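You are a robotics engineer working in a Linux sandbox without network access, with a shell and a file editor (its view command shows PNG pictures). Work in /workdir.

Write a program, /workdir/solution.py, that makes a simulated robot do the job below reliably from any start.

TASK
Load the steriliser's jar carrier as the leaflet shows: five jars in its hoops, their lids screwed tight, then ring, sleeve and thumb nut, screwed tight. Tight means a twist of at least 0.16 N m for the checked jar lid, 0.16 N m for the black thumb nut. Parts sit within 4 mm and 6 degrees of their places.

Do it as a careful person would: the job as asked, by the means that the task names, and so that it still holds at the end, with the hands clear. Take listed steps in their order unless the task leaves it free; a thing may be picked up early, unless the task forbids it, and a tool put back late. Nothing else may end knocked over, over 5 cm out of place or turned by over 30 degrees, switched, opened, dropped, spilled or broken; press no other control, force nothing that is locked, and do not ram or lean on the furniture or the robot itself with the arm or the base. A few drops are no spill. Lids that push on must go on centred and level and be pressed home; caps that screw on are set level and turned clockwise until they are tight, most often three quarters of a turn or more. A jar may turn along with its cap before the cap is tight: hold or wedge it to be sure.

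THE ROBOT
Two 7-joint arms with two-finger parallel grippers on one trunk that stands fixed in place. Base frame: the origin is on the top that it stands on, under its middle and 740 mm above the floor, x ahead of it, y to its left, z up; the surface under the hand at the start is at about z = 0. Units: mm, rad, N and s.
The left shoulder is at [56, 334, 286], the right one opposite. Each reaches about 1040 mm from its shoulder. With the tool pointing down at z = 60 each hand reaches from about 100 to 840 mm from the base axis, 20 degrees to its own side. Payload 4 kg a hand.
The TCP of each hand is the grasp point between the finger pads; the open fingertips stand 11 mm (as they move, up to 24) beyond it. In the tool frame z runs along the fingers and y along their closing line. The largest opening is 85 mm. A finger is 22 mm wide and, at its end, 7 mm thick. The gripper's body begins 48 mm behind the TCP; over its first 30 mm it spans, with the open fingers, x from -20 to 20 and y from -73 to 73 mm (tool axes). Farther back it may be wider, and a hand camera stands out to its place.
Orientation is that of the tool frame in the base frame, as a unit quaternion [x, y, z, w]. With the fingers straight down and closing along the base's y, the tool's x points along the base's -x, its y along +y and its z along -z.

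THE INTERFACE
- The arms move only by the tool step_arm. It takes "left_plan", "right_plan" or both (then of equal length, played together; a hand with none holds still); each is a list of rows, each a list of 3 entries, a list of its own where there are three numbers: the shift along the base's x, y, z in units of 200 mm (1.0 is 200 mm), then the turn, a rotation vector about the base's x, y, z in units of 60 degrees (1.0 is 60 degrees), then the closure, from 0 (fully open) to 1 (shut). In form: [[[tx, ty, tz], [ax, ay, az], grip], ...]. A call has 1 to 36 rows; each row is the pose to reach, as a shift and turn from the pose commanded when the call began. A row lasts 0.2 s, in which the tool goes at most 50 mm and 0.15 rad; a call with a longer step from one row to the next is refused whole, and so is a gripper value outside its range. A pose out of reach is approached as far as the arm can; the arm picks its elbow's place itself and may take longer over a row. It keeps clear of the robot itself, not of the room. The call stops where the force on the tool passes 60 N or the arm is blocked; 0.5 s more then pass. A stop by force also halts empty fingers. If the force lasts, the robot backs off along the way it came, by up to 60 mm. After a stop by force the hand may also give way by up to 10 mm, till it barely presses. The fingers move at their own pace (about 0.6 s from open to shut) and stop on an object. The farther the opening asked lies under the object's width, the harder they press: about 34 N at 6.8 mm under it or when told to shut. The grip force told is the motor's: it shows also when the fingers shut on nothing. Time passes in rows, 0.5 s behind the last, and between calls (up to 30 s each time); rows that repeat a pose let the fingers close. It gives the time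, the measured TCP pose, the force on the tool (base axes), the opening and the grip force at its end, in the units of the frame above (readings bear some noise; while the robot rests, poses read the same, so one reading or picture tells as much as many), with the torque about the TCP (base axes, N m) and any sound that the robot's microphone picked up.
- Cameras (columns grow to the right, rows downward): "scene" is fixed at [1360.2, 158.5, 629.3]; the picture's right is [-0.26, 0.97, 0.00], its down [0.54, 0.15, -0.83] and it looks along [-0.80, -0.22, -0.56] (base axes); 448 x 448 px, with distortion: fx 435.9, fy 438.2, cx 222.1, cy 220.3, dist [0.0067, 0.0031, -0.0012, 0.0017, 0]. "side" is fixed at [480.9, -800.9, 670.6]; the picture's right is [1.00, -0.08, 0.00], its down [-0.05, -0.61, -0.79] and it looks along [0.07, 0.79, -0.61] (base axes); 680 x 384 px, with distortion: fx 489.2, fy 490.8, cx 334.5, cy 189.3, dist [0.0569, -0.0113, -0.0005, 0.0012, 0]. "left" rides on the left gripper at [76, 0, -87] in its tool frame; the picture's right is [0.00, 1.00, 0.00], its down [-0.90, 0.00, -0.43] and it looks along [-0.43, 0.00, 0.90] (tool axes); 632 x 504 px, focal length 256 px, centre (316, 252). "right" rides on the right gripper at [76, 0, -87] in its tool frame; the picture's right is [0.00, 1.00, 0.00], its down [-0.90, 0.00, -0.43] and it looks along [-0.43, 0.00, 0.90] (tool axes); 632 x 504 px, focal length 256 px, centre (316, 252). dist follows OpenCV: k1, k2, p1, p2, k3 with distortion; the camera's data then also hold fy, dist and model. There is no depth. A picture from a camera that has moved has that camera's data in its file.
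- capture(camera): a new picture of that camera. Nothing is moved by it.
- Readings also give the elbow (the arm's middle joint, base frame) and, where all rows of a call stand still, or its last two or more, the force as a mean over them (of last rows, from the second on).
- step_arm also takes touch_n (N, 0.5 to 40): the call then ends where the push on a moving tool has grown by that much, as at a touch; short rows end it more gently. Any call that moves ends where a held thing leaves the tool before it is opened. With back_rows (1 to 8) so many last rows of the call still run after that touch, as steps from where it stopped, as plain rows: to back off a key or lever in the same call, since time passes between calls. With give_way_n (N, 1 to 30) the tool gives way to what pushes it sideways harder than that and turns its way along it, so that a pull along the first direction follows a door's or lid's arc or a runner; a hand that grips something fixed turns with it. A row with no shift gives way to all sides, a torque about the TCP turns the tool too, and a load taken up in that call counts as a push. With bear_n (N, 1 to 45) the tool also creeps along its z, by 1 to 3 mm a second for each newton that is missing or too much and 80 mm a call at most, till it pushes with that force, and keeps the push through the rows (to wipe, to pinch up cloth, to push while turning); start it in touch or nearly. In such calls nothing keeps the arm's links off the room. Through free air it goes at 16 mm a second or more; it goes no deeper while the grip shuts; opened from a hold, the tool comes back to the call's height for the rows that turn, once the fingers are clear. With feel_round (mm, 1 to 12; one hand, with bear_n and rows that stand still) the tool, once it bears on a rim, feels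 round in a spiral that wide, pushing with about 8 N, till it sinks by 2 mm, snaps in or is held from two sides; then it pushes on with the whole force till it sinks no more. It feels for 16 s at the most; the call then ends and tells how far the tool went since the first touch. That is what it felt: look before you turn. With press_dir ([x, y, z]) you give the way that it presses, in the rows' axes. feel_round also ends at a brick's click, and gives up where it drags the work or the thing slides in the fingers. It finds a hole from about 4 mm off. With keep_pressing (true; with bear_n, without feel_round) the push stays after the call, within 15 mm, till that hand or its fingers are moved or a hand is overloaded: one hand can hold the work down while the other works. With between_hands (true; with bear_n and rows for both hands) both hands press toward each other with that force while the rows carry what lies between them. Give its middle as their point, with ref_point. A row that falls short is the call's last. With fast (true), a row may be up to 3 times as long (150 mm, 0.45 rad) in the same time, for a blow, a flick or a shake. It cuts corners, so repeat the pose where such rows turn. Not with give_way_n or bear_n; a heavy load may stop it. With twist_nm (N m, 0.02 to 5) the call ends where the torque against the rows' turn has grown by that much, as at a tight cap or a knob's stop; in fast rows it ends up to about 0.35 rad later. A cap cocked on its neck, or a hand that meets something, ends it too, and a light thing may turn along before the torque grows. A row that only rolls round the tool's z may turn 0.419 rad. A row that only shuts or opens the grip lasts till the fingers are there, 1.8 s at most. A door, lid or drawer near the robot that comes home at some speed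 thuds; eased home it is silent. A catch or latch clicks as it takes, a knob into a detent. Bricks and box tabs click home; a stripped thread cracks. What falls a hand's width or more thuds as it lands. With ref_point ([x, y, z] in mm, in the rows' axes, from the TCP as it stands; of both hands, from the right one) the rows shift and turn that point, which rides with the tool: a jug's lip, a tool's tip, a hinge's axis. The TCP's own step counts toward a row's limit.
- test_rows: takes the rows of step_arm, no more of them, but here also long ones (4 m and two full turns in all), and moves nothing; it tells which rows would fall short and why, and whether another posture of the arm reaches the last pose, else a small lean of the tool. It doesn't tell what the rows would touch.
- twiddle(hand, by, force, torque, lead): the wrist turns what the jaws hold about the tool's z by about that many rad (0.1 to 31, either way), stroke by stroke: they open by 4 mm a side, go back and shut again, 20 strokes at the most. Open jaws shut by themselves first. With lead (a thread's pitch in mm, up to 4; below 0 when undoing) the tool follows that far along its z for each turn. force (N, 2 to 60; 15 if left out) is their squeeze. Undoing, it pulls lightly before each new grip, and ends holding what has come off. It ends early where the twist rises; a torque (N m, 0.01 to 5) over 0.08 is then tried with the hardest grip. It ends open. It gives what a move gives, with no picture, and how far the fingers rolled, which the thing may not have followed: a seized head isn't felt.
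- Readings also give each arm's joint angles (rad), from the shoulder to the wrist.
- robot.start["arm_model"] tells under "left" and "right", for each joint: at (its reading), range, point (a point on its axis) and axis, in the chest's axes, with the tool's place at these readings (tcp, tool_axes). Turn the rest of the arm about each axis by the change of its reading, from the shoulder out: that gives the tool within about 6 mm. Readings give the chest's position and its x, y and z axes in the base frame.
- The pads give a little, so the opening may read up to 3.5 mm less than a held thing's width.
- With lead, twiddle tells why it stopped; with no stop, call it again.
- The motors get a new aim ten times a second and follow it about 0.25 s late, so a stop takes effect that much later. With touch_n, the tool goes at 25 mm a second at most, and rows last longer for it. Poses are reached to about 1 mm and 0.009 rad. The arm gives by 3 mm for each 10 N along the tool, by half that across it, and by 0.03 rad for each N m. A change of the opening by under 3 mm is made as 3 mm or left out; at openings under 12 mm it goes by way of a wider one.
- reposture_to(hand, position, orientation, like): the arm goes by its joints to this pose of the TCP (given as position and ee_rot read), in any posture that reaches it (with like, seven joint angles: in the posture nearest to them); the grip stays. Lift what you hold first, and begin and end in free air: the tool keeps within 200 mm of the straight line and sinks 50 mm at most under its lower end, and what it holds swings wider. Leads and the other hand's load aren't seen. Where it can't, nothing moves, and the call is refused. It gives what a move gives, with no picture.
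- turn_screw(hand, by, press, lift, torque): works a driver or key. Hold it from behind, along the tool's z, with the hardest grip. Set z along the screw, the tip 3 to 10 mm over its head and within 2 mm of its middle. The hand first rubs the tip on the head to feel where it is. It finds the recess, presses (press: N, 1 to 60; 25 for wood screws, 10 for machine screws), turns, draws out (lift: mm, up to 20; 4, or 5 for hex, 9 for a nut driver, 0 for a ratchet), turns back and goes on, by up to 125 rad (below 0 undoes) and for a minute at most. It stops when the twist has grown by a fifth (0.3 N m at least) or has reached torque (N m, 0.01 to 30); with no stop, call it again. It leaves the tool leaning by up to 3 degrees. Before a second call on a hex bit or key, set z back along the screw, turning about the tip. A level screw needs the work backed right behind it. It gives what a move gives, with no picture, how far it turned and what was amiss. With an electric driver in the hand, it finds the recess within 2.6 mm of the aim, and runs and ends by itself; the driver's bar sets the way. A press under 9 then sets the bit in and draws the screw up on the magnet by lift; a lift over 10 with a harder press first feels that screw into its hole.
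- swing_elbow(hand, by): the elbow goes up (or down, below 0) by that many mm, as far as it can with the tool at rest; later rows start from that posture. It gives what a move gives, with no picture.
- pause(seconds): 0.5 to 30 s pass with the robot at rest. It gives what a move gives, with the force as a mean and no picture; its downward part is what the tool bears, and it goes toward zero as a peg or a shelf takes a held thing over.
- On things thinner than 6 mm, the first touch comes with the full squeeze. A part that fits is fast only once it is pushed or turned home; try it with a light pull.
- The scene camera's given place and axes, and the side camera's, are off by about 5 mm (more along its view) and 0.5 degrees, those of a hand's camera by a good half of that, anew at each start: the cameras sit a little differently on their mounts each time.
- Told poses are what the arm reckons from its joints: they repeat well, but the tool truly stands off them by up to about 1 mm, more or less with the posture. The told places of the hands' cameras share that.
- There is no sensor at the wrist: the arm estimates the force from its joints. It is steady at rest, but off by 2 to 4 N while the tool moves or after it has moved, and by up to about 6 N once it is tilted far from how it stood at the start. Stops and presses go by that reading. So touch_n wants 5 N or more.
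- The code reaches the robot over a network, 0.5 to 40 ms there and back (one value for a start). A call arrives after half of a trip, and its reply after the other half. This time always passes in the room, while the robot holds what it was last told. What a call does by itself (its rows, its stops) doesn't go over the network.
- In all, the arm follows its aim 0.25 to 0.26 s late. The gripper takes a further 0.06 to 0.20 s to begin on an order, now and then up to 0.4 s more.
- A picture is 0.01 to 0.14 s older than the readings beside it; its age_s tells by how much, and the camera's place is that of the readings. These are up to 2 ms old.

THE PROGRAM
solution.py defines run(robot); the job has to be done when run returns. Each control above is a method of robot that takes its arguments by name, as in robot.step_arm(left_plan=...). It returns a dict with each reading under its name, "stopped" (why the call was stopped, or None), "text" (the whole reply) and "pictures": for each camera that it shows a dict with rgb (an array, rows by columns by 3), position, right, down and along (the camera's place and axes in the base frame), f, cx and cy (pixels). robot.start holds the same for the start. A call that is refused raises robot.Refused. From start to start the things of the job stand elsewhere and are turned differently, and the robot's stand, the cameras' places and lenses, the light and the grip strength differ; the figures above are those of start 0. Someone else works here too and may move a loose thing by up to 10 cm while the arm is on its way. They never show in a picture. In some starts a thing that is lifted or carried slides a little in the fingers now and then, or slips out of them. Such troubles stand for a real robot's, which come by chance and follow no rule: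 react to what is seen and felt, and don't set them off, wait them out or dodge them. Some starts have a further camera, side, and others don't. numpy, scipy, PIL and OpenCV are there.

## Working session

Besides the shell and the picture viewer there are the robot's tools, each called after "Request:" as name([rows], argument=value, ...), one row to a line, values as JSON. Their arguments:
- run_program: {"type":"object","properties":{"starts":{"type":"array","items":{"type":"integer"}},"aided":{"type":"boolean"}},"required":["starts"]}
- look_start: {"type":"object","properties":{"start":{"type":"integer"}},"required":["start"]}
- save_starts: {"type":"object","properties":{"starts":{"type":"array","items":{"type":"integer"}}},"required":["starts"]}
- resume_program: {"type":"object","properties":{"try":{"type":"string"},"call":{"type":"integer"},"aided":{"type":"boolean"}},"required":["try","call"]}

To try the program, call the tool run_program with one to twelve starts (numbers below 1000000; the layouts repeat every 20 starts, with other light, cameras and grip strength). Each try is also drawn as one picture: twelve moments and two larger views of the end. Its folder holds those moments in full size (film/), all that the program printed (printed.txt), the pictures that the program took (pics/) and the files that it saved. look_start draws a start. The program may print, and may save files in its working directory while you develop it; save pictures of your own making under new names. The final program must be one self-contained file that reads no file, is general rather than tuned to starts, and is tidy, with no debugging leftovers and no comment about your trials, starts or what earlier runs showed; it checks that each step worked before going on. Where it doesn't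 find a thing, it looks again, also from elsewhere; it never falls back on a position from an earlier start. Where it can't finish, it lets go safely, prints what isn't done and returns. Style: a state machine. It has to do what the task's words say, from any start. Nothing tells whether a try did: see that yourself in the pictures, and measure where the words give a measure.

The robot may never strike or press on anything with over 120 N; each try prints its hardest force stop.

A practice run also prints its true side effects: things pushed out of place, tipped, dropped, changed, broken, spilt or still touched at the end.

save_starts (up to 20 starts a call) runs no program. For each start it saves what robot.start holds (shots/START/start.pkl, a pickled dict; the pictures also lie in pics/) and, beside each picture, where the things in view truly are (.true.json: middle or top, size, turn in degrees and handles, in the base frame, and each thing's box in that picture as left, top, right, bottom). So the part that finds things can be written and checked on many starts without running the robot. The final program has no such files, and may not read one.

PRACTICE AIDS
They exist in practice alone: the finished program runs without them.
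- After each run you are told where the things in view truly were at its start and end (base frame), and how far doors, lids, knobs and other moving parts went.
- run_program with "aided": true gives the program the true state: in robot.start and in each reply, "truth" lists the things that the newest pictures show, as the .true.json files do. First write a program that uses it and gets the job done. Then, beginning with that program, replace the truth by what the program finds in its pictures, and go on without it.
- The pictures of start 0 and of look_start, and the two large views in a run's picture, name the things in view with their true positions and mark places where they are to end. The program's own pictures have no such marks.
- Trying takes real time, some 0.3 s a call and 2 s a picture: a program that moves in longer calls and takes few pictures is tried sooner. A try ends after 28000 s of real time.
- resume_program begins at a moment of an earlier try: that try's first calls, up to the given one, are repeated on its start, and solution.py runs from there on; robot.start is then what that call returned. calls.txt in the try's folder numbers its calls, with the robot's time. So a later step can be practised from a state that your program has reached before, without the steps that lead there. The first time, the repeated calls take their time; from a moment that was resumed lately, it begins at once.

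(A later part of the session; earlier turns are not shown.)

```bash
cd /workdir && cat src/b_world.py
```

```text
# ---------------------------------------------------------------- the things and the room they take

SIZES = {"jar": (27.0, 66.0), "lid": (26.0, 10.5), "ring": (74.0, 22.0), "sleeve": (10.0, 40.0), "nut": (16.0, 17.0),
         "post": (4.0, 70.0)}
COUNTS = {"jar": 5, "lid": 5, "ring": 1, "sleeve": 1, "nut": 1}
HUB_RADIUS, RING_THICKNESS, COLLAR_RADIUS = 11.0, 3.0, 8.5
BOARD_TOP, BOARD_HALF = 12.0, vec(345, 170)
PLATE_TOP, PLATE_RADIUS = 20.4, 103.0
HOOP_TOP, HOOP_RADIUS, HOOP_CIRCLE = 48.0, 33.0, 66.0
POST_TOP, POST_RADIUS = 171.0, 4.0
SEATS = {"jar": PLATE_TOP, "lid": 80.3, "ring": 88.3, "sleeve": 110.3, "nut": 159.0}
ENTRIES = {"jar": HOOP_TOP, "lid": 86.4, "ring": POST_TOP, "sleeve": POST_TOP, "nut": POST_TOP, "post": POST_TOP}
SCREWED_DOWN = {"lid": 77.8, "nut": 150.6}
LEAFLET_SIZE, LEAFLET_LEAN = vec(420, 193, 265), 133.0
EASY_REACH, TABLE_SIDE, SHELF_TOP = 695.0, 625.0, 385.0
FIFTH = 2 * np.pi / 5
TIGHT = 0.16


class Trouble(Exception):
    """A step did not work out."""


class Refusal(Trouble):
    """The robot turned a call down, and nothing has moved."""


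class Thing:
    """A round part: its middle, its axis (foot to top), its turn about the vertical and its slot in the carrier.

    Of a lid or the nut it is also noted whether it is screwed down, and the twist that it has withstood.
    """

    def __init__(self, kind, centre, axis=UP, spin=0.0, slot=None):
        self.kind, self.centre, self.axis, self.spin = kind, np.array(centre, float), unit(axis), spin
        self.radius, self.height = SIZES[kind]
        self.slot, self.screwed, self.twist = slot, False, 0.0

    @property
    def fitted(self):
        return self.slot is not None

    @property
    def tight(self):
        return self.twist >= TIGHT

    @property
    def flat(self):
        return self.kind in ("lid", "nut", "ring")

    @property
    def tilt(self):
        return angle_between(self.axis, UP)

    @property
    def leaning(self):
        return abs(math.sin(2 * self.tilt)) > 0.38

    @property
    def lying(self):
        return self.tilt > 0.7 and not self.flat

    @property
    def overturned(self):
        return self.tilt > 2.1 and self.flat

    @property
    def sense(self):
        return -1 if self.overturned else 1

    @property
    def look(self):
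        """The name of its outline; a sleeve with one end raised shows that end as a standing one does."""
        return "lying " + self.kind if self.lying and (self.kind == "jar" or self.tilt > 1.35) else self.kind

    @property
    def top(self):
        return self.centre + self.axis * self.height / 2

    @property
    def foot(self):
        return self.centre - self.axis * self.height / 2

    @property
    def grip_width(self):
        return 2 * (HUB_RADIUS if self.kind == "ring" else self.radius)

    def moved(self, R, shift):
        spin = bearing(swing(UP, R @ self.axis).T @ R @ swing(UP, self.axis) @ heading(self.spin))
        return Thing(self.kind, R @ self.centre + shift, R @ self.axis, spin)

    def levelled(self, floor):
        """The same thing standing on a floor with the end that is lower now."""
        return Thing(self.kind, at_height(self.centre, floor + self.height / 2), self.sense * UP, self.spin)

    def held_from(self, pose):
        """The same thing in the frame of a tool pose."""
        return self.moved(pose[1].T, -pose[1].T @ pose[0])

    def adopt(self, other):
        self.centre, self.axis, self.spin = other.centre, other.axis, other.spin

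    def cylinders(self):
        if self.kind != "ring":
            return [(self.centre, self.axis, self.radius, self.height / 2)]
        return [(self.centre, self.axis, HUB_RADIUS, self.height / 2),
                (self.foot + self.axis * RING_THICKNESS / 2, self.axis, self.radius, RING_THICKNESS / 2)]

    def shell(self):
        """Points on the outside, for clearance checks."""
        rims = [circle(c + a * h * end, a, r, 12 if r < 40 else 30)
                for c, a, r, h in self.cylinders() for end in ((-1, 0, 1) if h > 10 else (-1, 1))]
        return np.vstack(rims + [self.foot[None]])


def circle(centre, axis, radius, count):
    u, v = across(axis)
    t = np.arange(count)[:, None] * 2 * np.pi / count
    return centre + radius * (np.cos(t) * u + np.sin(t) * v)


class Flat:
    """The place and turn of something that stands level: carrier, board or leaflet."""

    def __init__(self, x, y, yaw):
        self.centre, self.yaw = vec(x, y, 0), float(yaw)

    def to_base(self, local):
        return np.asarray(local) @ rot(self.yaw * UP).T + self.centre

    def to_local(self, points):
        return (np.asarray(points) - self.centre) @ rot(self.yaw * UP)


def box_distance(local, half):
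    d = np.abs(local) - half
    return np.linalg.norm(np.maximum(d, 0), axis=-1) + np.minimum(d.max(-1), 0)


class World:
    """What is known of the table."""

    def __init__(self):
        self.things = []
        self.carrier = self.board = self.leaflet = None
        self.pegs = []

    def of(self, kind, fitted=None):
        return [t for t in self.things if t.kind == kind and fitted in (None, t.fitted)]

    def fitted(self):
        return [t for t in self.things if t.fitted]

    def in_slot(self, kind, slot):
        return next((t for t in self.of(kind) if t.slot == slot), None)

    def free_slots(self, kind):
        return [slot for slot in range(COUNTS[kind]) if self.in_slot(kind, slot) is None]

    def hoop(self, slot):
        return self.carrier.centre + HOOP_CIRCLE * heading(self.carrier.yaw + slot * FIFTH)

    def seat(self, kind, slot):
        """A part as it stands when it has just been set in its slot."""
        place = self.hoop(slot) if kind in ("jar", "lid") else self.carrier.centre
        if kind == "lid" and self.in_slot("jar", slot):
            place = self.in_slot("jar", slot).centre
        return Thing(kind, at_height(place, SEATS[kind] + SIZES[kind][1] / 2), UP, self.carrier.yaw, slot)

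    def move_carrier(self, carrier):
        """Takes a new place of the carrier over, for the parts in it as well."""
        old = self.carrier or carrier
        self.carrier = Flat(*carrier.centre[:2], old.yaw + wrap(5 * (carrier.yaw - old.yaw)) / 5)
        R = rot((self.carrier.yaw - old.yaw) * UP)
        for thing in self.fitted():
            thing.adopt(thing.moved(R, carrier.centre - R @ old.centre))

    def ring_turn(self, ring):
        """How far the ring's spokes are turned from the hoops."""
        return wrap(5 * (ring.spin - self.carrier.yaw)) / 5

    def within_board(self, p):
        """How far a place lies inside the board's edge; below zero outside."""
        return -float(box_distance(self.board.to_local(p)[:2], BOARD_HALF))

    def floor(self, p):
        return BOARD_TOP if self.within_board(p) > 0 else 0.0

    def distance(self, points, skip=()):
        """Distance of points from the nearest thing; skip may name things, "floor" and "carrier"."""
        shapes = [(vec(-90, 0, 330), unit(vec(-0.3, 0, 1)), 75, 400), (vec(0, 0, 45), UP, 75, 45)]
        shapes += [c for t in self.things if t not in skip for c in t.cylinders()]
        shapes += [(at_height(peg, 19), UP, 5, 7) for peg in self.pegs]
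        if self.carrier is not None and "carrier" not in skip:
            standing = [(self.carrier.centre, PLATE_RADIUS, PLATE_TOP), (self.carrier.centre, POST_RADIUS, POST_TOP)]
            standing += [(self.hoop(slot), HOOP_RADIUS, HOOP_TOP) for slot in range(COUNTS["jar"])]
            shapes += [(at_height(place, top / 2), UP, radius, top / 2) for place, radius, top in standing]
        centres, axes, radii, halves = (np.array(column) for column in zip(*shapes))
        flat = points.reshape(-1, 3)
        along = flat @ axes.T - (centres * axes).sum(1)
        square = (flat ** 2).sum(1)[:, None] - 2 * flat @ centres.T + (centres ** 2).sum(1)
        side, end = np.sqrt(np.maximum(square - along ** 2, 0)) - radii, np.abs(along) - halves
        d = np.where((side > 0) & (end > 0), np.sqrt(side ** 2 + end ** 2), np.maximum(side, end)).min(1)
        d = np.minimum(d, np.maximum(TABLE_SIDE - np.abs(flat[:, 1]), flat[:, 2] - SHELF_TOP))
        if "floor" not in skip:
            d = np.minimum(d, flat[:, 2])
            if self.board is not None:
                d = np.minimum(d, box_distance(self.board.to_local(flat), vec(*BOARD_HALF, BOARD_TOP)))
        return np.minimum(d, self.leaflet_distance(flat)).reshape(points.shape[:-1])

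    def relief(self, places, reach, skip=()):
        """Height of the highest thing within reach of each place; a jar that has not been found may stand anywhere."""
        places = np.pad(places[..., :2], [(0, 0)] * (places.ndim - 1) + [(0, 1)])
        discs = [(vec(60, 330, 0), 65, 400), (vec(60, -330, 0), 65, 400), (vec(0, 0, 0), 90, 400),
                 (self.carrier.centre, PLATE_RADIUS, HOOP_TOP), (self.carrier.centre, POST_RADIUS, POST_TOP)]
        discs += [(peg, 5, 26) for peg in self.pegs]
        for centre, axis, radius, half in [c for t in self.things if t not in skip for c in t.cylinders()]:
            lean = math.hypot(*axis[:2])
            discs.append((centre, math.hypot(radius, half * lean), centre[2] + half * abs(axis[2]) + radius * lean))
        height = np.where(box_distance(self.board.to_local(places)[..., :2], BOARD_HALF) < reach, BOARD_TOP, 0.0)
        if len(self.of("jar")) < COUNTS["jar"]:
            height[...] = BOARD_TOP + math.hypot(2 * SIZES["jar"][0], SIZES["jar"][1])
        for centre, radius, top in discs:
            near = np.linalg.norm(places[..., :2] - centre[:2], axis=-1) < radius + reach
            height = np.where(near, np.maximum(height, top), height)
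        near = box_distance(self.leaflet.to_local(places)[..., :2], LEAFLET_SIZE[:2] / 2) < reach + 25
        return np.where(near, LEAFLET_SIZE[2], height)

    def low_way(self, start, goal, reach, skip, shoulder, cell=10.0):
        """A way, as seen from above, that keeps over low ground, over the board and within an arm's reach."""
        low = np.minimum(start, goal)[:2] - 260
        count = ((np.maximum(start, goal)[:2] + 260 - low) / cell).astype(int)
        places = low + cell * np.stack(np.indices(count), axis=-1)
        inside = -box_distance(self.board.to_local(np.pad(places, ((0, 0), (0, 0), (0, 1))))[..., :2], BOARD_HALF)
        toll = 1 + np.clip(1 - inside / 50, 0, 3) + np.maximum(self.relief(places, reach + 7, skip) - 14, 0) / 6
        farthest = max(EASY_REACH, gap(start, shoulder), gap(goal, shoulder))
        toll += np.maximum(np.linalg.norm(places - shoulder[:2], axis=-1) - farthest, 0)
        index = np.arange(toll.size).reshape(toll.shape)[2:-2, 2:-2].ravel()
        hops = [(0, 1), (1, 0), (1, 1), (1, -1), (1, 2), (1, -2), (2, 1), (2, -1)]
        ends = np.concatenate([index + i * count[1] + j for i, j in hops])
        lengths = np.repeat([math.hypot(*hop) for hop in hops], len(index))
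        index = np.tile(index, len(hops))
        graph = sparse.csr_matrix((lengths * (toll.flat[index] + toll.flat[ends]), (index, ends)), (toll.size,) * 2)
        first, last = (np.ravel_multi_index(np.round((p[:2] - low) / cell).astype(int), count) for p in (start, goal))
        before = dijkstra(graph, False, first, return_predecessors=True)[1]
        nodes = [last]
        while nodes[-1] != first:
            nodes.append(before[nodes[-1]])
        way = np.vstack([start[:2], places.reshape(-1, 2)[nodes[-2:0:-1]], goal[:2]])
        way[1:-1] = ndimage.uniform_filter1d(way, 3, axis=0)[1:-1]
        return way

    def leaflet_distance(self, points):
        """The leaflet leans back towards its +y; until it is found it may be anywhere."""
        _, depth, height = LEAFLET_SIZE
        if self.leaflet is None:
            return points[:, 2] - height + 10
        local = self.leaflet.to_local(points)
        face = (local + (0, depth / 2, 0)) @ unit(vec(0, -height, LEAFLET_LEAN))
        return np.maximum(box_distance(local - UP * height / 2, LEAFLET_SIZE / 2), face) - 4


# ---------------------------------------------------------------- the arms

FULL_OPENING, SQUEEZE, RETREAT = 85.0, 8.0, 50.0


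def fingertip(opening):
    """How far the fingertips stand beyond the TCP."""
    return float(np.interp(opening, [0, 20, 32, 52, 60, 72, 85], [24, 24, 23.3, 20.5, 18.7, 15.4, 11]))


def hand_spheres(opening):
    """Spheres (x, y, z, radius) in the tool frame that cover the gripper."""
    y, tip, shut = opening / 2, fingertip(opening), 1 - opening / FULL_OPENING
    half = [(x, y + out, tip - back, 0) for x in (-11, 0, 11)
            for out, back in ((0, 0), (7, 0), (0, 12), (12, 10), (0, 25), (13, 24), (0, 38), (14, 38))]
    outer = np.linspace(vec(y + 24, tip - 54), vec(62 - 7 * shut ** 2, -88 + 23 * shut), 4)
    inner = np.linspace(vec(y + 8, tip - 48), vec(13, -82), 4)
    half += [(x, a, b, 10) for x in (-8, 8) for a, b in np.vstack([outer, inner])]
    half += [(0, 10, -66, 18), (0, 28, -82, 20), (-42, 4, -92, 15), (-42, 4, -110, 15), (58, 24, -153, 25)]
    half += [(27 * math.cos(a), 27 * math.sin(a), -108, 13) for a in np.radians([22, 67, 112, 157])]
    middle = [(82, 0, -99, 20), (52, 0, -114, 11), (58, 0, -153, 25)]
    middle += [(0, 0, z, 41) for z in (-135, -170, -205, -240, -275)]
    return np.vstack([half, np.array(half) * vec(1, -1, 1, 1), middle])


def link_spheres(points):
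    """Centres and radii of spheres that cover the links, from the foot to the wrist."""
    shoulder, elbow, wrist = points[:, 1], points[:, 3], points[:, 5]
    foot = points[:, 0] * vec(1, 1, 0)
    centres = [foot + UP * z for z in (25, 70, 115, 160, 205)] + [shoulder]
    centres += [shoulder + (elbow - shoulder) * k / 7 for k in range(1, 8)]
    centres += [elbow + (wrist - elbow) * k / 6 for k in range(1, 7)]
    radii = vec(58, 58, 56, 56, 62, 80, 70, 60, 54, 54, 58, 66, 76, 64, 54, 48, 48, 52, 60)
    return np.stack(centres, axis=1), radii


def between(start, end, count):
    """Evenly spaced poses after start, up to end."""
    turn = rotvec(end[1] @ start[1].T)
    return [(start[0] + (end[0] - start[0]) * k / count, rot(turn * k / count) @ start[1])
            for k in range(1, count + 1)]


def steps_between(start, end, shift, turn):
    return int(max(norm(end[0] - start[0]) / shift, norm(rotvec(end[1] @ start[1].T)) / turn)) + 1


class Rig:
    """The robot with its newest reading."""

    def __init__(self, robot, world):
        self.robot, self.world, self.reading = robot, world, robot.start
        self.hands = [Hand(self, "left"), Hand(self, "right")]

    def call(self, name, **arguments):
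        try:
            reply = getattr(self.robot, name)(**arguments)
        except self.robot.Refused as refusal:
            raise Refusal("%s was refused: %s" % (name, refusal))
        self.reading = {**self.reading, **reply}
        return reply


class Hand:
    """One arm: where it can go without touching anything, and moving it there."""

    def __init__(self, rig, side):
        self.rig, self.world, self.side = rig, rig.world, side
        self.chain = Chain(rig.reading["arm_model"][side], np.array(rig.reading["chest position"]))
        self.aim, self.asked = self.pose, self.opening
        self.load = self.held = None
        self.mount = np.zeros(6)
        way = 1 if side == "left" else -1
        self.parked = min(self.chain.postures(vec(300, 500 * way, 410), tool(-0.6 * way)), key=lambda q: abs(q[2]))
        self.random, self.refused = np.random.default_rng(0), []

    def read(self, name):
        return np.array(self.rig.reading["%s_%s" % (self.side, name)], float)

    @property
    def pose(self):
        return self.read("position"), Rotation.from_quat(self.read("ee_rot")).as_matrix()

    @property
    def joints(self):
        return self.read("joint angles")

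    @property
    def opening(self):
        return float(self.read("gripper_width"))

    def twist_about(self, place):
        """The torque on the tool about the vertical through a place."""
        return float((self.read("torque") + np.cross((self.pose[0] - place) / 1000, self.read("wrist_force")))[2])

    @property
    def carried(self):
        return self.held.moved(self.pose[1], self.pose[0])

    def take(self, thing):
        """Notes that the fingers have closed on a thing, which centres it between them."""
        self.load, self.held = thing, thing.held_from(self.pose)
        spin = self.carried.spin
        self.held.centre[1], self.held.axis = 0, unit(self.held.axis * (1, 0, 1))
        self.held = Thing(thing.kind, self.carried.centre, self.carried.axis, spin).held_from(self.pose)

    def still_holds(self):
        """Whether the load is in the fingers. They feel for one that has slid, as it may hang loosely by its top."""
        if self.load is not None and not self.grips(self.load):
            self.set_opening(max(self.opening - SQUEEZE, 4))
            held = self.held
            hanging = held.centre + held.axis * ((UP * fingertip(self.opening) - held.top) @ held.axis)
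            self.held = Thing(held.kind, hanging, held.axis, held.spin)
        return self.load is not None and self.presses

    @property
    def presses(self):
        return self.read("gripper_force") > 2

    def grips(self, thing):
        """Whether the fingers press on something as wide as this thing."""
        return self.read("gripper_force") > 10 and -4 < self.opening - thing.grip_width < 3

    def look(self):
        return View(self.rig.call("capture", camera=self.side)["pictures"][self.side], self.mount, self.opening)

    @property
    def other(self):
        return next(hand for hand in self.rig.hands if hand is not self)

    def spheres(self, q, opening=None):
        p, R, points, _ = self.chain.forward(q)
        hand = hand_spheres(self.opening if opening is None else opening)
        links, radii = link_spheres(points)
        return p[:, None] + hand[:, :3] @ R.transpose(0, 2, 1), hand[:, 3], links, radii

    def link_room(self, q, beside=None):
        """Room from the arm's links to the things and to the robot itself, the other arm being parked or beside."""
        hand, hand_radii, links, radii = self.spheres(q)
        room = (self.world.distance(links[:, 6:]) - radii[6:]).min(1)
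        big = hand_radii >= 15
        moving, moving_radii = np.hstack([links[:, 6:], hand[:, big]]), np.r_[radii[6:], hand_radii[big]]
        own = np.linalg.norm(moving[:, 11:, None] - links[:, None, :8], axis=-1) - moving_radii[11:, None] - radii[:8]
        theirs, _, their_links, _ = self.other.spheres(self.other.parked if beside is None else beside)
        fixed = np.vstack([their_links[0], theirs[0, big]])
        fixed_radii = np.r_[radii[:6] - 10, radii[6:] + 25, hand_radii[big] + 25]
        apart = np.linalg.norm(moving[:, :, None] - fixed, axis=-1) - moving_radii[:, None] - fixed_radii
        return np.minimum(room, np.minimum(own.min((1, 2)) + 10, apart.min((1, 2))))

    def travel_room(self, q):
        """Room of the whole arm with its load."""
        p, R, _, _ = self.chain.forward(q)
        hand = hand_spheres(self.opening)
        if self.load is not None:
            hand = np.vstack([hand, np.pad(self.held.shell(), ((0, 0), (0, 1)))])
        points = p[:, None] + hand[:, :3] @ R.transpose(0, 2, 1)
        room = (self.world.distance(points, [self.load]) - hand[:, 3]).min(1)
        return np.minimum(room, self.link_room(q, self.other.joints))

    def follow(self, q, poses, spare=1.0):
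        """Of postures at the first pose, those that get along straight lines through the others with some spare."""
        start = q = q[self.link_room(q) > 2 + 5 * spare] if len(q) else q
        slack = self.chain.slack(q)
        for a, b in zip(poses, poses[1:]):
            for p, R in between(a, b, steps_between(a, b, 60, 0.5)):
                if not len(q):
                    break
                q, good = self.chain.refine(q, p, R)
                good &= (self.chain.slack(q) > 0.05 + 0.07 * spare) & (q[:, 3] > 0.25 + 0.2 * spare)
                good &= self.link_room(q) > 2 + 5 * spare
                start, q, slack = start[good], q[good], np.minimum(slack, self.chain.slack(q))[good]
        return start, slack

    def posture_for(self, poses, origin=None):
        """The best posture from which to go through these poses, and its cost; None where there is none."""
        q, slack = self.follow(self.chain.postures(*poses[0]), poses)
        if not len(q):
            return None, math.inf
        origin = self.joints if origin is None else origin
        change = np.abs(q - origin)
        cost = (change.max(1) + 0.15 * change.sum(1) + 0.8 * np.abs(q[:, 2]) + 6 * np.maximum(0.3 - slack, 0)
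                + 3 * np.maximum(0.7 - q[:, 3], 0) + np.maximum(50 - self.link_room(q), 0) / 25)
        return q[cost.argmin()], float(cost.min())

    def trace(self, poses, **stops):
        """Passes through poses, one in each row; tells whether a stop that was asked for ended that."""
        grip = float(np.clip(1 - self.asked / FULL_OPENING, 0, 1))
        for first in range(0, len(poses), 36):
            part, (p, R) = poses[first:first + 36], self.aim
            rows = [[((q - p) / 200).tolist(), (rotvec(S @ R.T) / (np.pi / 3)).tolist(), grip] for q, S in part]
            stopped = self.rig.call("step_arm", **{self.side + "_plan": rows}, **stops)["stopped"]
            if not stops and not stopped and not self.is_at(part[-1]):
                self.rig.call("pause", seconds=1.0)
            missed = not stops and not self.is_at(part[-1])
            self.aim = self.pose if stopped or missed else part[-1]
            if missed or stopped and (not stops or self.load is not None and "left the tool" in stopped):
                raise Trouble("the %s hand did not get where it was sent (%s)" % (self.side, stopped))
            if stopped:
                return True
        return False

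    def is_at(self, pose):
        return norm(self.pose[0] - pose[0]) < 3.5 and norm(rotvec(self.pose[1] @ pose[1].T)) < 0.04

    def line(self, p=None, R=None, opening=None, pace=45.0, turn=0.14, dwell=0, **stops):
        goal = (self.aim[0] if p is None else np.array(p, float), self.aim[1] if R is None else R)
        self.asked = self.asked if opening is None else float(np.clip(opening, 0, FULL_OPENING))
        return self.trace(between(self.aim, goal, steps_between(self.aim, goal, pace, turn)) + [goal] * dwell, **stops)

    def set_opening(self, opening):
        self.line(opening=opening, dwell=1, twist_nm=2)

    def reach(self, pose):
        """Brings the open fingers round a thing, and stops if they meet it."""
        if self.line(*pose, pace=8, touch_n=10) and norm(self.pose[0] - pose[0]) > 3:
            raise Trouble("the %s fingers met something on their way" % self.side)

    def lower(self, z):
        """Goes down to a height, or until the load rests on something."""
        self.line(at_height(self.aim[0], z), pace=5, touch_n=6)

    def push(self, **means):
        """Bears lightly on the load, and then stays wherever that has taken the hand."""
        self.line(bear_n=8, **means)
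        self.assume(self.joints, self.pose)

    def grip(self, thing):
        self.set_opening(thing.grip_width - SQUEEZE)
        if not self.grips(thing):
            raise Trouble("the %s fingers did not close on the %s" % (self.side, thing.kind))

    def let_go(self, back=RETREAT):
        """Opens the fingers and draws them back along themselves, and off the post if they are round that."""
        if self.presses or self.load is not None:
            self.set_opening(self.opening + 11)
        self.load = None
        p = self.aim[0] - back * self.aim[1][:, 2]
        if self.world.carrier is not None and gap(p, self.world.carrier.centre) < 25:
            p[2] = max(p[2], POST_TOP + 44)
        if self.line(p, pace=30, twist_nm=2):
            self.line(p, pace=30, twist_nm=2)

    def free_between(self, a, b, room):
        """Whether the way keeps the wanted room, or near its two ends at least the room that there is."""
        count = int(np.abs(b - a).max() / 0.12 + np.abs(b - a)[:4].max() / 0.03) + 2
        q = np.linspace(a, b, count)
        if any(np.linalg.norm(q - (c + d) / 2, axis=1).min() < norm(d - c) / 4 for c, d in self.refused):
            return False
        moved = np.linalg.norm(self.chain.forward(q)[0][:, None] - room[0], axis=-1)
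        needed = np.minimum(room[2], (room[1] + 0.025 * min(room[2], 6) * moved).min(1))
        return all((self.travel_room(q[i::4]) >= needed[i::4]).all() for i in range(min(4, count)))

    def raised(self, q, lift):
        """A posture like q with the hand higher, or as much of that as the arm allows."""
        p, R, _, _ = self.chain.forward(q)
        up, good = self.chain.refine(q, p[0] + UP * lift, R[0], 14)
        if good[0] and self.chain.slack(up)[0] > 0.08 and up[0, 3] > 0.25:
            return up[0]
        return q - vec(0, np.sign(q[1]) * lift / max(gap(p[0], self.chain.shoulder), 300), 0, 0, 0, 0, 0)

    def route(self, goal, margin):
        """Postures to pass on a free way to the goal posture."""
        start = self.joints
        ends = np.array([start, goal])
        room = (self.chain.forward(ends)[0], self.travel_room(ends) - (1 if margin > 2 else 5), margin)
        if room[1][1] < -4 * (margin <= 2):
            return None

        def shortened(way):
            kept = [way[0]]
            for here, after in zip(way[1:], way[2:]):
                if not self.free_between(kept[-1], after, room):
                    kept.append(here)
            return kept[1:] + [goal]

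        if self.free_between(start, goal, room):
            return [goal]
        heights = room[0][:, 2]
        for level in sorted(set(heights.max() + vec(0, 45, 100)) | {240, 300, 370, 440}):
            tops = [self.raised(q, level - z) if level > z + 10 else q for q, z in zip((start, goal), heights)]
            way = [start, *tops, goal]
            if all(a is b or self.free_between(a, b, room) for a, b in zip(way, way[1:])):
                return shortened(way)
        way = self.explored(start, goal, room)
        return way and shortened(way)

    def explored(self, start, goal, room):
        """A way found by growing short free steps at random from both ends until they can be joined, or None."""
        trees = [[[q]] + [[q, up] for up in (self.raised(q, lift) for lift in (40, 120, 240))
                          if self.free_between(q, up, room)] for q in (start, goal)]
        for k in range(400):
            own, other = trees[k % 2], trees[1 - k % 2]
            aim = (start + goal) / 2 + self.random.normal(size=7) * vec(0.9, 0.6, 0.9, 0.6, 0.8, 0.7, 1)
            way = min(own, key=lambda way: norm(way[-1] - aim))
            q = way[-1] + 0.5 * unit(aim - way[-1])
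            if self.chain.slack(q) > 0.1 and q[3] > 0.3 and self.free_between(way[-1], q, room):
                own.append(way + [q])
                rest = min(other, key=lambda way: norm(way[-1] - q))
                if self.free_between(q, rest[-1], room):
                    return (own[-1] + rest[::-1])[::-1 if k % 2 else 1]
        return None

    def travel(self, goal):
        """Goes to a posture through free air, and by another way where the robot refuses a piece of one."""
        self.refused = []
        while len(self.refused) < 4:
            way = self.route(goal, 25) or self.route(goal, 14) or self.route(goal, 6) or self.route(goal, 1)
            if way is None:
                break
            if all(self.go_straight(q) for q in way):
                return
        raise Trouble("the %s arm has no free way" % self.side)

    def go_straight(self, goal):
        """Goes evenly by the joints, in pieces short enough to be followed as planned; tells whether it got there."""
        start = self.joints
        if np.abs(goal - start).max() < 0.01:
            return True
        for piece in np.linspace(start, goal, self.pieces(start, goal) + 1)[1:]:
            p, R, _, _ = self.chain.forward(piece)
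            try:
                self.assume(piece, (p[0], R[0]))
            except Refusal:
                self.refused.append((self.joints, piece))
                return False
        return True

    def assume(self, q, pose):
        """Goes by the joints to a pose, in the posture nearest to q."""
        stopped = self.rig.call("reposture_to", hand=self.side, position=pose[0].tolist(), like=q.tolist(),
                                orientation=Rotation.from_matrix(pose[1]).as_quat().tolist())["stopped"]
        self.aim = pose
        if stopped or norm(self.pose[0] - pose[0]) > 4:
            self.aim = self.pose
            raise Trouble("the %s arm was held up on its way (%s)" % (self.side, stopped))

    def pieces(self, a, b):
        for count in range(1, 6):
            path = self.chain.forward(np.linspace(a, b, 8 * count + 1))[0]
            parts = [path[8 * i:8 * i + 9] for i in range(count)]
            if all(np.linalg.norm(part - np.linspace(part[0], part[-1], 9), axis=1).max() < 130
                   and part[:, 2].min() > min(part[0, 2], part[-1, 2]) - 30 for part in parts):
                return count
        return 6

    def park(self):
        if norm(self.pose[0] - self.chain.forward(self.parked)[0][0]) > 10:
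            self.travel(self.parked)

    def go(self, poses):
        """Goes to the first of these poses in a posture from which the others can be reached."""
        q, _ = self.posture_for(poses)
        if q is None:
            raise Trouble("the %s hand cannot reach there" % self.side)
        self.travel(q)
```

```bash
cd /workdir && cat src/f_job.py
```

```text
# ---------------------------------------------------------------- the job, as a state machine

# Places over the table from which each hand's camera looks round: x, y, and its heading and pitch in degrees.
LOOKOUTS = {"right": [(430, -330, 180, 8), (590, -260, 40, 10), (470, -90, 100, 0)],
            "left": [(430, 260, 170, 8), (620, 260, -40, 12), (560, 90, -90, 0)]}
LOOKOUT_HEIGHT, INSPECTION_HEIGHT = 320.0, 215.0
# How far above its seat a part may seem to stop and yet be in its place: at once, and after it was eased in.
LEEWAY = {"jar": (13, 13), "lid": (1.3, 4), "ring": (13, 13), "sleeve": (13, 13), "nut": (4.5, 6)}
LID_TWIST, SURE_LID_TWIST, MOST_LID_TWIST, NUT_TWIST = 0.18, 0.3, 0.5, 0.25
MOST_TROUBLES, MOST_SEARCHES, MOST_TRANSFERS = 30, 4, 70


class Job:
    """Each state is a method that does one step, checks it and returns the next state."""

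    def __init__(self, robot):
        self.world = World()
        self.rig = Rig(robot, self.world)
        self.planner = Planner(self.rig)
        self.hand = self.rig.hands[1]
        self.inspector = self.transfer = self.gripped = self.clamp = self.thing = self.doubt = None
        self.calibrated = self.shifted = False
        self.troubles = self.searches = self.transfers = 0
        self.random = np.random.default_rng(0)

    def run(self):
        state = self.start
        while state is not None:
            try:
                state = state()
            except Exception as trouble:
                print("%s: %s" % (state.__name__, trouble))
                self.troubles += 1
                self.planner.vary()
                state = self.recover if self.troubles < MOST_TROUBLES else self.leave

    # ------------------------------------------------------------ moves that several states share

    def use(self, hand):
        """Has the other arm get out of this hand's way; if it is hemmed in, this one makes room for it first."""
        try:
            hand.other.park()
        except Trouble:
            hand.park()
            hand.other.park()
        self.hand = hand

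    def views_of(self, place, height):
        """Two pictures of a place from above, taken side by side."""
        hand, options = self.hand, []
        self.use(hand)
        out = np.cross(at_height(place, 0) - at_height(hand.chain.shoulder, 0), UP)
        for pitch in 0, 0.3, -0.4, 0.6, 0.85:
            for yaw in np.radians(np.arange(0, 360, 20)):
                R = rot(unit(out) * pitch) @ tool(yaw)
                middle = at_height(place, 0) + R[:, 2] * height / R[2, 2] - 25 * R[:, 0]
                poses = sorted(((middle + side * R[:, 1], R) for side in (-42, 42)),
                               key=lambda pose: norm(pose[0] - hand.pose[0]))
                if room(self.world, poses, hand.opening).min() > 12:
                    options.append((hand.posture_for(poses)[1] + self.planner.variety * self.random.random(), poses))
            cost, poses = min(options, key=lambda option: option[0], default=(math.inf, None))
            if cost < math.inf:
                hand.go(poses)
                first = hand.look()
                hand.line(*poses[1])
                return [first, hand.look()]
        raise Trouble("the %s hand cannot get a view of (%.0f, %.0f)" % (hand.side, *place[:2]))

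    def hover_over(self, thing, sweep):
        """Brings an empty hand above a fitted part; gives the height at which it can grip that and turn it by sweep."""
        (level, overlap, _), opening = GRIPS[thing.kind], thing.grip_width + 12
        top, low = thing.top[2] + fingertip(opening) + 12, thing.foot[2] + level - overlap + fingertip(thing.grip_width)
        skip = [t for t in self.world.fitted() if t.slot == thing.slot and gap(t.centre, thing.centre) < 10]
        skip += ["carrier"] * (ENTRIES[thing.kind] == POST_TOP)
        options = []
        for hand in self.hand, self.hand.other:
            for yaw in np.radians(np.arange(0, 360, 10)):
                poses = [(at_height(thing.centre, z), tool(yaw + turn))
                         for z, turn in ((top, 0), (low, 0), (low, sweep / 2), (low, sweep))]
                free = room(self.world, poses, opening, skip).min()
                if free > 2:
                    options.append((hand.posture_for(poses)[1] + 0.4 * max(12 - free, 0), poses))
            cost, poses = min(options, key=lambda option: option[0], default=(math.inf, None))
            if cost < math.inf:
                self.use(hand)
                hand.set_opening(opening)
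                hand.go(poses)
                return low
        raise Trouble("no hand can reach the fitted %s" % thing.kind)

    def take_hold(self, thing, sweep):
        """Grips a fitted part from above so that it can be turned by sweep."""
        low = self.hover_over(thing, sweep)
        self.hand.reach((at_height(thing.centre, low), self.hand.aim[1]))
        self.hand.grip(thing)

    def is_cocked(self, lid, sweep):
        """Looks from close by whether a lid lies askew on its jar; if so, it counts as loose again."""
        self.hover_over(lid, sweep)
        found, value = measure_fitted(self.world, lid, [self.hand.look()], AXES[:2] * 0.15)
        if value < 0.4:
            self.world.things.remove(lid)
            raise Trouble("a lid is no longer where it was")
        if found.tilt > 0.14:
            lid.adopt(found)
            lid.slot = None
            self.hand.let_go()
        return not lid.fitted

    def is_down(self, thing, opening, allowed):
        """Feels with the fingertips whether the top of a screwed part is as low as it should be."""
        hand, down = self.hand, SCREWED_DOWN[thing.kind] + thing.height + fingertip(opening)
        above = at_height(thing.centre, down + SEATS[thing.kind] - SCREWED_DOWN[thing.kind] + 7)
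        hand.line(above, twist_nm=2)
        hand.set_opening(opening)
        hand.line(at_height(above, down - 6), pace=3, touch_n=6)
        height = hand.pose[0][2] - down
        hand.line(above, twist_nm=2)
        if height < -1.3:
            raise Trouble("the fingertips do not find the %s" % thing.kind)
        return height < allowed

    # ------------------------------------------------------------ finding things

    def start(self):
        for hand in self.rig.hands:
            hand.line(at_height(hand.pose[0], max(hand.pose[0][2], LOOKOUT_HEIGHT)))
        return self.survey

    def survey(self):
        """Looks over the whole table with both hands' cameras and finds everything anew."""
        world, views = self.world, []
        if self.doubt is not None:
            views += self.views_of(self.doubt, INSPECTION_HEIGHT + 25)
        for hand in self.hand, self.hand.other:
            self.use(hand)
            for x, y, yaw, pitch in LOOKOUTS[hand.side]:
                shift = self.random.uniform(-1, 1, 3) * min(self.searches + self.troubles, 2)
                pose = (vec(x + 30 * shift[0], y + 30 * shift[1], LOOKOUT_HEIGHT),
                        tool(math.radians(yaw + 15 * shift[2]), math.radians(pitch)))
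                if hand.posture_for([pose])[0] is not None:
                    hand.go([pose])
                    views.append(hand.look())
        locate_carrier(world, views)
        if self.calibrated:
            views += self.look_into_carrier()
        else:
            self.calibrate(views)
        find_parts(world, views)
        self.doubt = None
        self.searches += 1
        return self.choose

    def calibrate(self, views):
        """Corrects both cameras' mounts on the carrier's plate, and finds the board and the leaflet."""
        world = self.world
        own = {hand: [view for view in views if view.mount is hand.mount] for hand in self.rig.hands}
        find_furniture(world, views)
        for hand in self.hand, self.hand.other:
            self.use(hand)
            out = bearing(world.carrier.centre - hand.chain.shoulder)
            for turn, back in (60, 20), (180, -10), (300, 50):
                yaw = out + math.radians(turn)
                pose = at_height(world.carrier.centre - back * heading(yaw), INSPECTION_HEIGHT), tool(yaw)
                if room(world, [pose], hand.opening)[0] > 12 and hand.posture_for([pose])[0] is not None:
                    hand.go([pose])
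                    own[hand].append(hand.look())
            track_carrier(world, own[hand][-2:])
            world.move_carrier(calibrate(own[hand], world.carrier))
        find_furniture(world, views)
        self.calibrated = True

    def look_into_carrier(self):
        """Measures the carrier and all that is in it with the working hand's camera."""
        self.inspector = None
        views = self.views_of(self.world.carrier.centre, INSPECTION_HEIGHT)
        track_carrier(self.world, views)
        read_carrier(self.world, views)
        self.inspector = self.hand
        return views

    def inspect(self):
        self.look_into_carrier()
        return self.choose

    # ------------------------------------------------------------ what comes next

    def choose(self):
        world = self.world
        for thing in world.fitted():
            self.thing, step = thing, None
            if thing.kind == "lid" and not thing.screwed:
                step = self.screw_lid
            elif thing.kind == "lid" and not thing.tight and not world.free_slots("lid"):
                step = self.hold_jar
            elif thing.kind == "ring" and abs(world.ring_turn(thing)) > 0.045 and not world.of("sleeve", True):
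                step = self.turn_ring
            elif thing.kind == "nut" and not thing.tight:
                step = self.screw_nut
            if step is not None:
                return step if self.inspector else self.inspect
        kind = next((kind for kind in COUNTS if world.free_slots(kind)), None)
        if kind is None:
            return self.leave if self.inspector else self.inspect
        if len(world.things) < sum(COUNTS.values()) and self.searches < 2:
            return self.survey
        self.transfer = self.planner.plan(world.of(kind, False))
        if self.transfer is None:
            return self.survey if self.searches < MOST_SEARCHES else self.leave
        self.use(self.transfer.hand)
        if self.transfer.goal.fitted and self.inspector is not self.hand:
            return self.inspect
        self.transfers += 1
        return self.fetch if self.transfers < MOST_TRANSFERS else self.leave

    # ------------------------------------------------------------ taking, carrying and setting down

    def fetch(self):
        """Looks at the part from close by, and takes it."""
        world, hand, transfer = self.world, self.hand, self.transfer
        thing = self.thing = transfer.thing
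        others, views = [t for t in world.things if t is not thing], []
        hand.set_opening(GRIPS[thing.kind][2])
        hand.travel(transfer.posture)
        for pose in looking_poses(transfer.pose, transfer.side):
            if views:
                hand.line(*pose)
            views.append(hand.look())
            found = search_parts(world, thing.kind, views, 1, others, thing)
            if not found or not all(plain_in(view, found[0], others) for view in views):
                world.things.remove(thing)
                raise Trouble("the %s is no longer where it was" % thing.kind)
        found = found[0]
        if found.look == "lying sleeve" and found.axis @ thing.axis < 0:
            found.axis = -found.axis
        R = swing(thing.axis, found.axis) @ transfer.pose[1]
        as_planned = angle_between(thing.axis, found.axis) < (0.07 if transfer.goal.fitted else 0.5)
        thing.adopt(found)
        pose = grasp_pose(world, thing, R) if as_planned else None
        if pose is None or Carry(hand, thing, transfer.goal).onward(pose, thing.held_from(pose)) is None:
            self.planner.vary()
            return self.choose
        hand.line(pose[0] - 26 * R[:, 2], R)
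        hand.reach(pose)
        hand.grip(thing)
        hand.take(thing)
        self.gripped = hand.held, hand.look() if transfer.goal.fitted else None
        return self.carry

    def carry(self):
        goal = self.transfer.goal
        self.carry_to(goal)
        return self.insert if goal.fitted else self.topple if goal.leaning else self.set_down

    def carry_to(self, goal, clearance=CLEARANCE):
        hand = self.hand
        path = Carry(hand, hand.load, goal, clearance).onward(hand.aim, hand.held)
        if path is None:
            raise Trouble("there is no way to carry the %s" % goal.kind)
        hand.trace(path)

    def check_load(self, view):
        """Measures how the part lies in the fingers now."""
        hand = self.hand
        hand.held, value = measure_held(*self.gripped, view)
        carried = hand.carried
        if value < 0.1 or not hand.grips(carried):
            raise Trouble("the %s is not seen in the fingers" % carried.kind)
        if carried.kind == "ring":
            carried.spin = spokes_turn(carried, [(view, view.clear)])
            hand.held = carried.held_from(hand.pose)
        return carried

    def carrier_is_there(self, view):
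        """Whether the carrier still stands under the held part; if it is seen to have moved, it is found anew."""
        world, hand, before = self.world, self.hand, self.world.carrier
        if carrier_shows(world, [view], [hand.carried]):
            return True
        hand.line(hand.aim[0] + UP * 60)
        views = [hand.look()]
        locate_carrier(world, views, [hand.carried])
        track_carrier(world, views, [hand.carried])
        if gap(world.carrier.centre, before.centre) > 3 or abs(world.carrier.yaw - before.yaw) > 0.04:
            return False
        world.move_carrier(before)
        return True

    def ease_in(self, goal, z):
        """Gets the held part off a rim by a light push, or else by feeling round; tells whether it is down at last."""
        hand, (at_once, at_last) = self.hand, LEEWAY[goal.kind]
        for means in {"dwell": 7}, {"dwell": 2, "feel_round": 4}:
            if hand.pose[0][2] > z + at_once:
                hand.push(**means)
            if hand.pose[0][2] > z + at_once:
                hand.lower(z - 9)
        if goal.kind == "lid":
            hand.held = measure_held(*self.gripped, hand.look())[0]
        return hand.carried.tilt < 0.1 and -7 < hand.carried.foot[2] - goal.foot[2] < at_last

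    def set_down(self):
        """Lowers the part until the table or the board bears it, and lets go."""
        hand, thing = self.hand, self.hand.load
        drop = hand.carried.shell()[:, 2].min() - self.world.floor(hand.carried.centre)
        hand.lower(hand.aim[0][2] - drop - 18)
        carried = hand.carried
        thing.adopt(carried if carried.lying else carried.levelled(self.world.floor(carried.centre)))
        hand.let_go()
        return self.choose

    def topple(self):
        """Lets a part that is nearly turned over fall on its foot, and has it looked for anew."""
        self.world.things.remove(self.hand.load)
        self.doubt, self.searches = self.hand.carried.centre, 1
        self.hand.let_go()
        return self.survey

    def insert(self):
        """Sets the part in its hoop, on its jar or on the post."""
        hand, thing, goal, view = self.hand, self.hand.load, self.transfer.goal, self.hand.look()
        carried = self.check_load(view)
        if not self.carrier_is_there(view):
            self.transfer.goal = self.world.seat(thing.kind, goal.slot)
            return self.carry
        if carried.tilt > 0.12 or thing.kind in SCREWED_DOWN and hand.held is not self.gripped[0]:
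            raise Trouble("the %s has shifted in the fingers" % thing.kind)
        R = swing(carried.axis, UP) @ hand.pose[1]
        if thing.kind == "ring":
            R = rot(-self.world.ring_turn(carried) * UP) @ R
        p = goal.centre - R @ hand.held.centre
        above = at_height(p, max(hand.aim[0][2], p[2] + ENTRIES[thing.kind] + 7 - goal.foot[2]))
        hand.line(above, R)
        hand.lower(p[2] - 9)
        plainly = -3 < hand.pose[0][2] - p[2] < LEEWAY[thing.kind][0]
        if not plainly and not self.ease_in(goal, p[2]):
            hand.line(at_height(hand.aim[0], above[2]), twist_nm=2)
            raise Trouble("the %s does not go down in its place" % thing.kind)
        thing.adopt(goal)
        thing.slot, hand.load, self.searches = goal.slot, None, 1
        if thing.kind in SCREWED_DOWN and plainly:
            return self.screw_lid if thing.kind == "lid" else self.screw_nut
        hand.let_go()
        return self.inspect

    # ------------------------------------------------------------ screwing

    def screw_lid(self):
        """Turns the lid down in strokes, with a light push, until the jar turns along."""
        lid = self.thing
        if not self.hand.grips(lid):
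            if self.is_cocked(lid, -STROKE):
                return self.choose
            self.take_hold(lid, -STROKE)
        hand = self.hand
        yaw, level = bearing(-hand.aim[1][:, 0]), SEATS["lid"] + 2 + fingertip(lid.grip_width)
        for stroke in range(4):
            z = level - min(0.9 * stroke, SEATS["lid"] - SCREWED_DOWN["lid"])
            if stroke or abs(hand.pose[0][2] - z) > 3:
                hand.set_opening(lid.grip_width + 8)
                hand.line(at_height(lid.centre, z), tool(bearing(-hand.aim[1][:, 0])), twist_nm=2)
                hand.line(R=tool(yaw), turn=0.4)
                hand.grip(lid)
            hand.line(at_height(lid.centre, z - 3), twist_nm=2)
            hand.line(at_height(lid.centre, z - 3.9), tool(yaw - STROKE), twist_nm=0.6)
        hand.set_opening(lid.grip_width + 8)
        lid.screwed = self.is_down(lid, 32, 1.7)
        if not lid.screwed:
            return self.back_off
        lid.centre[2] = SCREWED_DOWN["lid"] + lid.height / 2
        return self.inspect

    def back_off(self):
        """Turns a lid or the nut that has not gone down backwards a little, so that its thread can take anew."""
        thing = self.thing
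        if thing.kind == "lid" and self.is_cocked(thing, STROKE):
            return self.choose
        self.take_hold(thing, STROKE)
        self.hand.line(R=rot(STROKE * UP) @ self.hand.aim[1], twist_nm=1)
        self.hand.let_go()
        self.transfers += 4
        return self.inspect if self.transfers < MOST_TRANSFERS else self.leave

    def hold_jar(self):
        """Measures a lid with one hand's camera, and takes hold of its jar from the side with the other hand."""
        lid = self.thing
        clamp = self.clamp = self.planner.clamp(lid)
        if clamp is None:
            return self.shift_carrier
        self.use(clamp.holder)
        for self.hand, posture in zip((clamp.holder, clamp.turner), clamp.postures):
            self.hand.set_opening(CLAMP_OPENING)
            self.hand.travel(posture)
        views = [self.hand.look()]
        self.hand.line(*looking_poses(clamp.turning(lid), clamp.side)[1])
        found, value = measure_fitted(self.world, lid, views + [self.hand.look()])
        if value < 0.35 or gap(found.centre, lid.centre) > 7:
            raise Trouble("a lid is no longer where it was")
        jar = self.world.in_slot("jar", lid.slot)
        lid.centre[:2] = jar.centre[:2] = found.centre[:2]
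        clamp.holder.line(*clamp.holding(lid, RETREAT - 8))
        clamp.holder.reach(clamp.holding(lid))
        clamp.holder.grip(jar)
        return self.tighten_lid

    def shift_carrier(self):
        """Draws the carrier a little by its post, once at most, where there is no room for the hands at a jar."""
        world = self.world
        place = None if self.shifted else self.planner.roomier_place(self.thing)
        if place is None:
            raise Trouble("the hands cannot get at a jar and its lid together")
        self.take_hold(Thing("post", at_height(world.carrier.centre, POST_TOP - SIZES["post"][1] / 2)), 0)
        self.shifted = True
        self.hand.line(at_height(place, self.hand.aim[0][2]), pace=4, twist_nm=2)
        world.move_carrier(Flat(*self.hand.pose[0][:2], world.carrier.yaw))
        self.hand.let_go()
        return self.inspect

    def tighten_lid(self):
        """Turns the lid of the held jar in short strokes, until it has stood firm through several in a row.

        The arms feel a twist only roughly, so a stroke that is barely firm counts for less.
        """
        lid, clamp, firm = self.thing, self.clamp, 0
        holder, turner = clamp.holder, clamp.turner
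        turner.line(*clamp.turning(lid, 0, 22))
        turner.reach(clamp.turning(lid))
        for _ in range(int(1.3 / clamp.sweep) + 4):
            turner.line(*clamp.turning(lid, clamp.sweep), twist_nm=MOST_LID_TWIST)
            turner.grip(lid)
            stroke = [clamp.turning(lid, angle) for angle in np.arange(-clamp.sweep, clamp.sweep, 0.05)[::-1]]
            stopped = turner.trace(stroke, twist_nm=MOST_LID_TWIST)
            loaded = clamp.twist(lid)
            turner.set_opening(CLAMP_OPENING - 3)
            twist = MOST_LID_TWIST if stopped else loaded - clamp.twist(lid)
            firm = firm + min(twist / SURE_LID_TWIST, 1) if twist > LID_TWIST else 0
            if firm >= max(2, 0.29 / clamp.sweep):
                lid.twist = twist
                break
        else:
            lid.screwed = False
            raise Trouble("a lid does not get tight")
        turner.let_go(CLAMP_RETREAT)
        holder.set_opening(CLAMP_OPENING)
        holder.let_go()
        self.use(holder)
        holder.park()
        return self.choose if any(not lid.tight for lid in self.world.of("lid")) else self.inspect

    def turn_ring(self):
        """Turns the ring on the post until its spokes point at the lids."""
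        ring = self.thing
        turn = -self.world.ring_turn(ring)
        self.take_hold(ring, turn)
        self.hand.line(R=rot(turn * UP) @ self.hand.aim[1], turn=0.05, twist_nm=1)
        self.hand.let_go()
        self.transfers += 1
        return self.inspect if self.transfers < MOST_TRANSFERS else self.leave

    def screw_nut(self):
        """Runs the nut down the post until the twist rises, and tries that once more."""
        nut = self.thing
        if not self.hand.grips(nut):
            self.take_hold(nut, -STROKE)
        hand, stops = self.hand, 0
        for _ in range(8):
            reply = self.rig.call("twiddle", hand=hand.side, by=20, lead=1.5, torque=NUT_TWIST, force=15)
            hand.aim, hand.asked = hand.pose, hand.opening
            stops = stops + 1 if "torque asked for" in (reply["stopped"] or "") else 0
            if stops == 2:
                break
        else:
            raise Trouble("the nut does not get tight")
        if not self.is_down(nut, 19, 3):
            return self.back_off
        nut.centre[2], nut.twist = SCREWED_DOWN["nut"] + nut.height / 2, NUT_TWIST
        hand.let_go()
        return self.inspect

    # ------------------------------------------------------------ when something went wrong, and at the end

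    def recover(self):
        """Puts down what the hand still holds, draws back, and has everything looked at again."""
        hand = self.hand
        self.doubt = None if self.world.board is None else hand.pose[0] + 20 * hand.pose[1][:, 2]
        self.draw_back()
        self.searches = min(self.searches, 1)
        return self.survey

    def draw_back(self):
        """Frees both hands and takes them out from between the things."""
        for hand in self.hand, self.hand.other:
            hand.aim = hand.pose
            if hand.still_holds():
                self.put_down()
            if hand.load is not None:
                self.world.things.remove(hand.load)
                hand.load = None
            if room(self.world, [hand.pose], hand.opening)[0] < 25:
                hand.let_go()

    def put_down(self):
        """Sets the held part down where it was taken from, or else on another free place."""
        hand, thing = self.hand, self.hand.load
        spots = self.planner.spots(thing)
        if thing.tilt < 0.07:
            spots.insert(0, thing.foot)
        elif not hand.carried.tilt < 0.3 and self.world.relief(hand.carried.centre, 45, [thing]) <= BOARD_TOP:
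            spots = []
        for spot in spots:
            try:
                self.carry_to(Thing(thing.kind, spot + UP * (thing.height / 2 + 12)), CLEARANCE + 12)
                break
            except Trouble:
                if not hand.still_holds():
                    break
        if hand.still_holds():
            self.set_down()
        self.doubt = hand.pose[0]

    def leave(self):
        """Takes both hands clear, and tells what is not done."""
        try:
            self.draw_back()
            self.use(self.hand.other)
            self.hand.park()
        except Exception as trouble:
            print("leave: %s" % trouble)
        screwed = [t for t in self.world.fitted() if t.kind in SCREWED_DOWN]
        left = ["%d %s not fitted" % (len(self.world.free_slots(kind)), kind)
                for kind in COUNTS if self.world.free_slots(kind)]
        left += ["%s not tight" % t.kind for t in screwed if not t.tight]
        twists = ", ".join("%s %.2f" % (t.kind, t.twist) for t in screwed)
        print("Not done: " + ", ".join(left) if left else "The carrier is loaded. Twists in N m: " + twists)
        return None


def run(robot):
    Job(robot).run()
```

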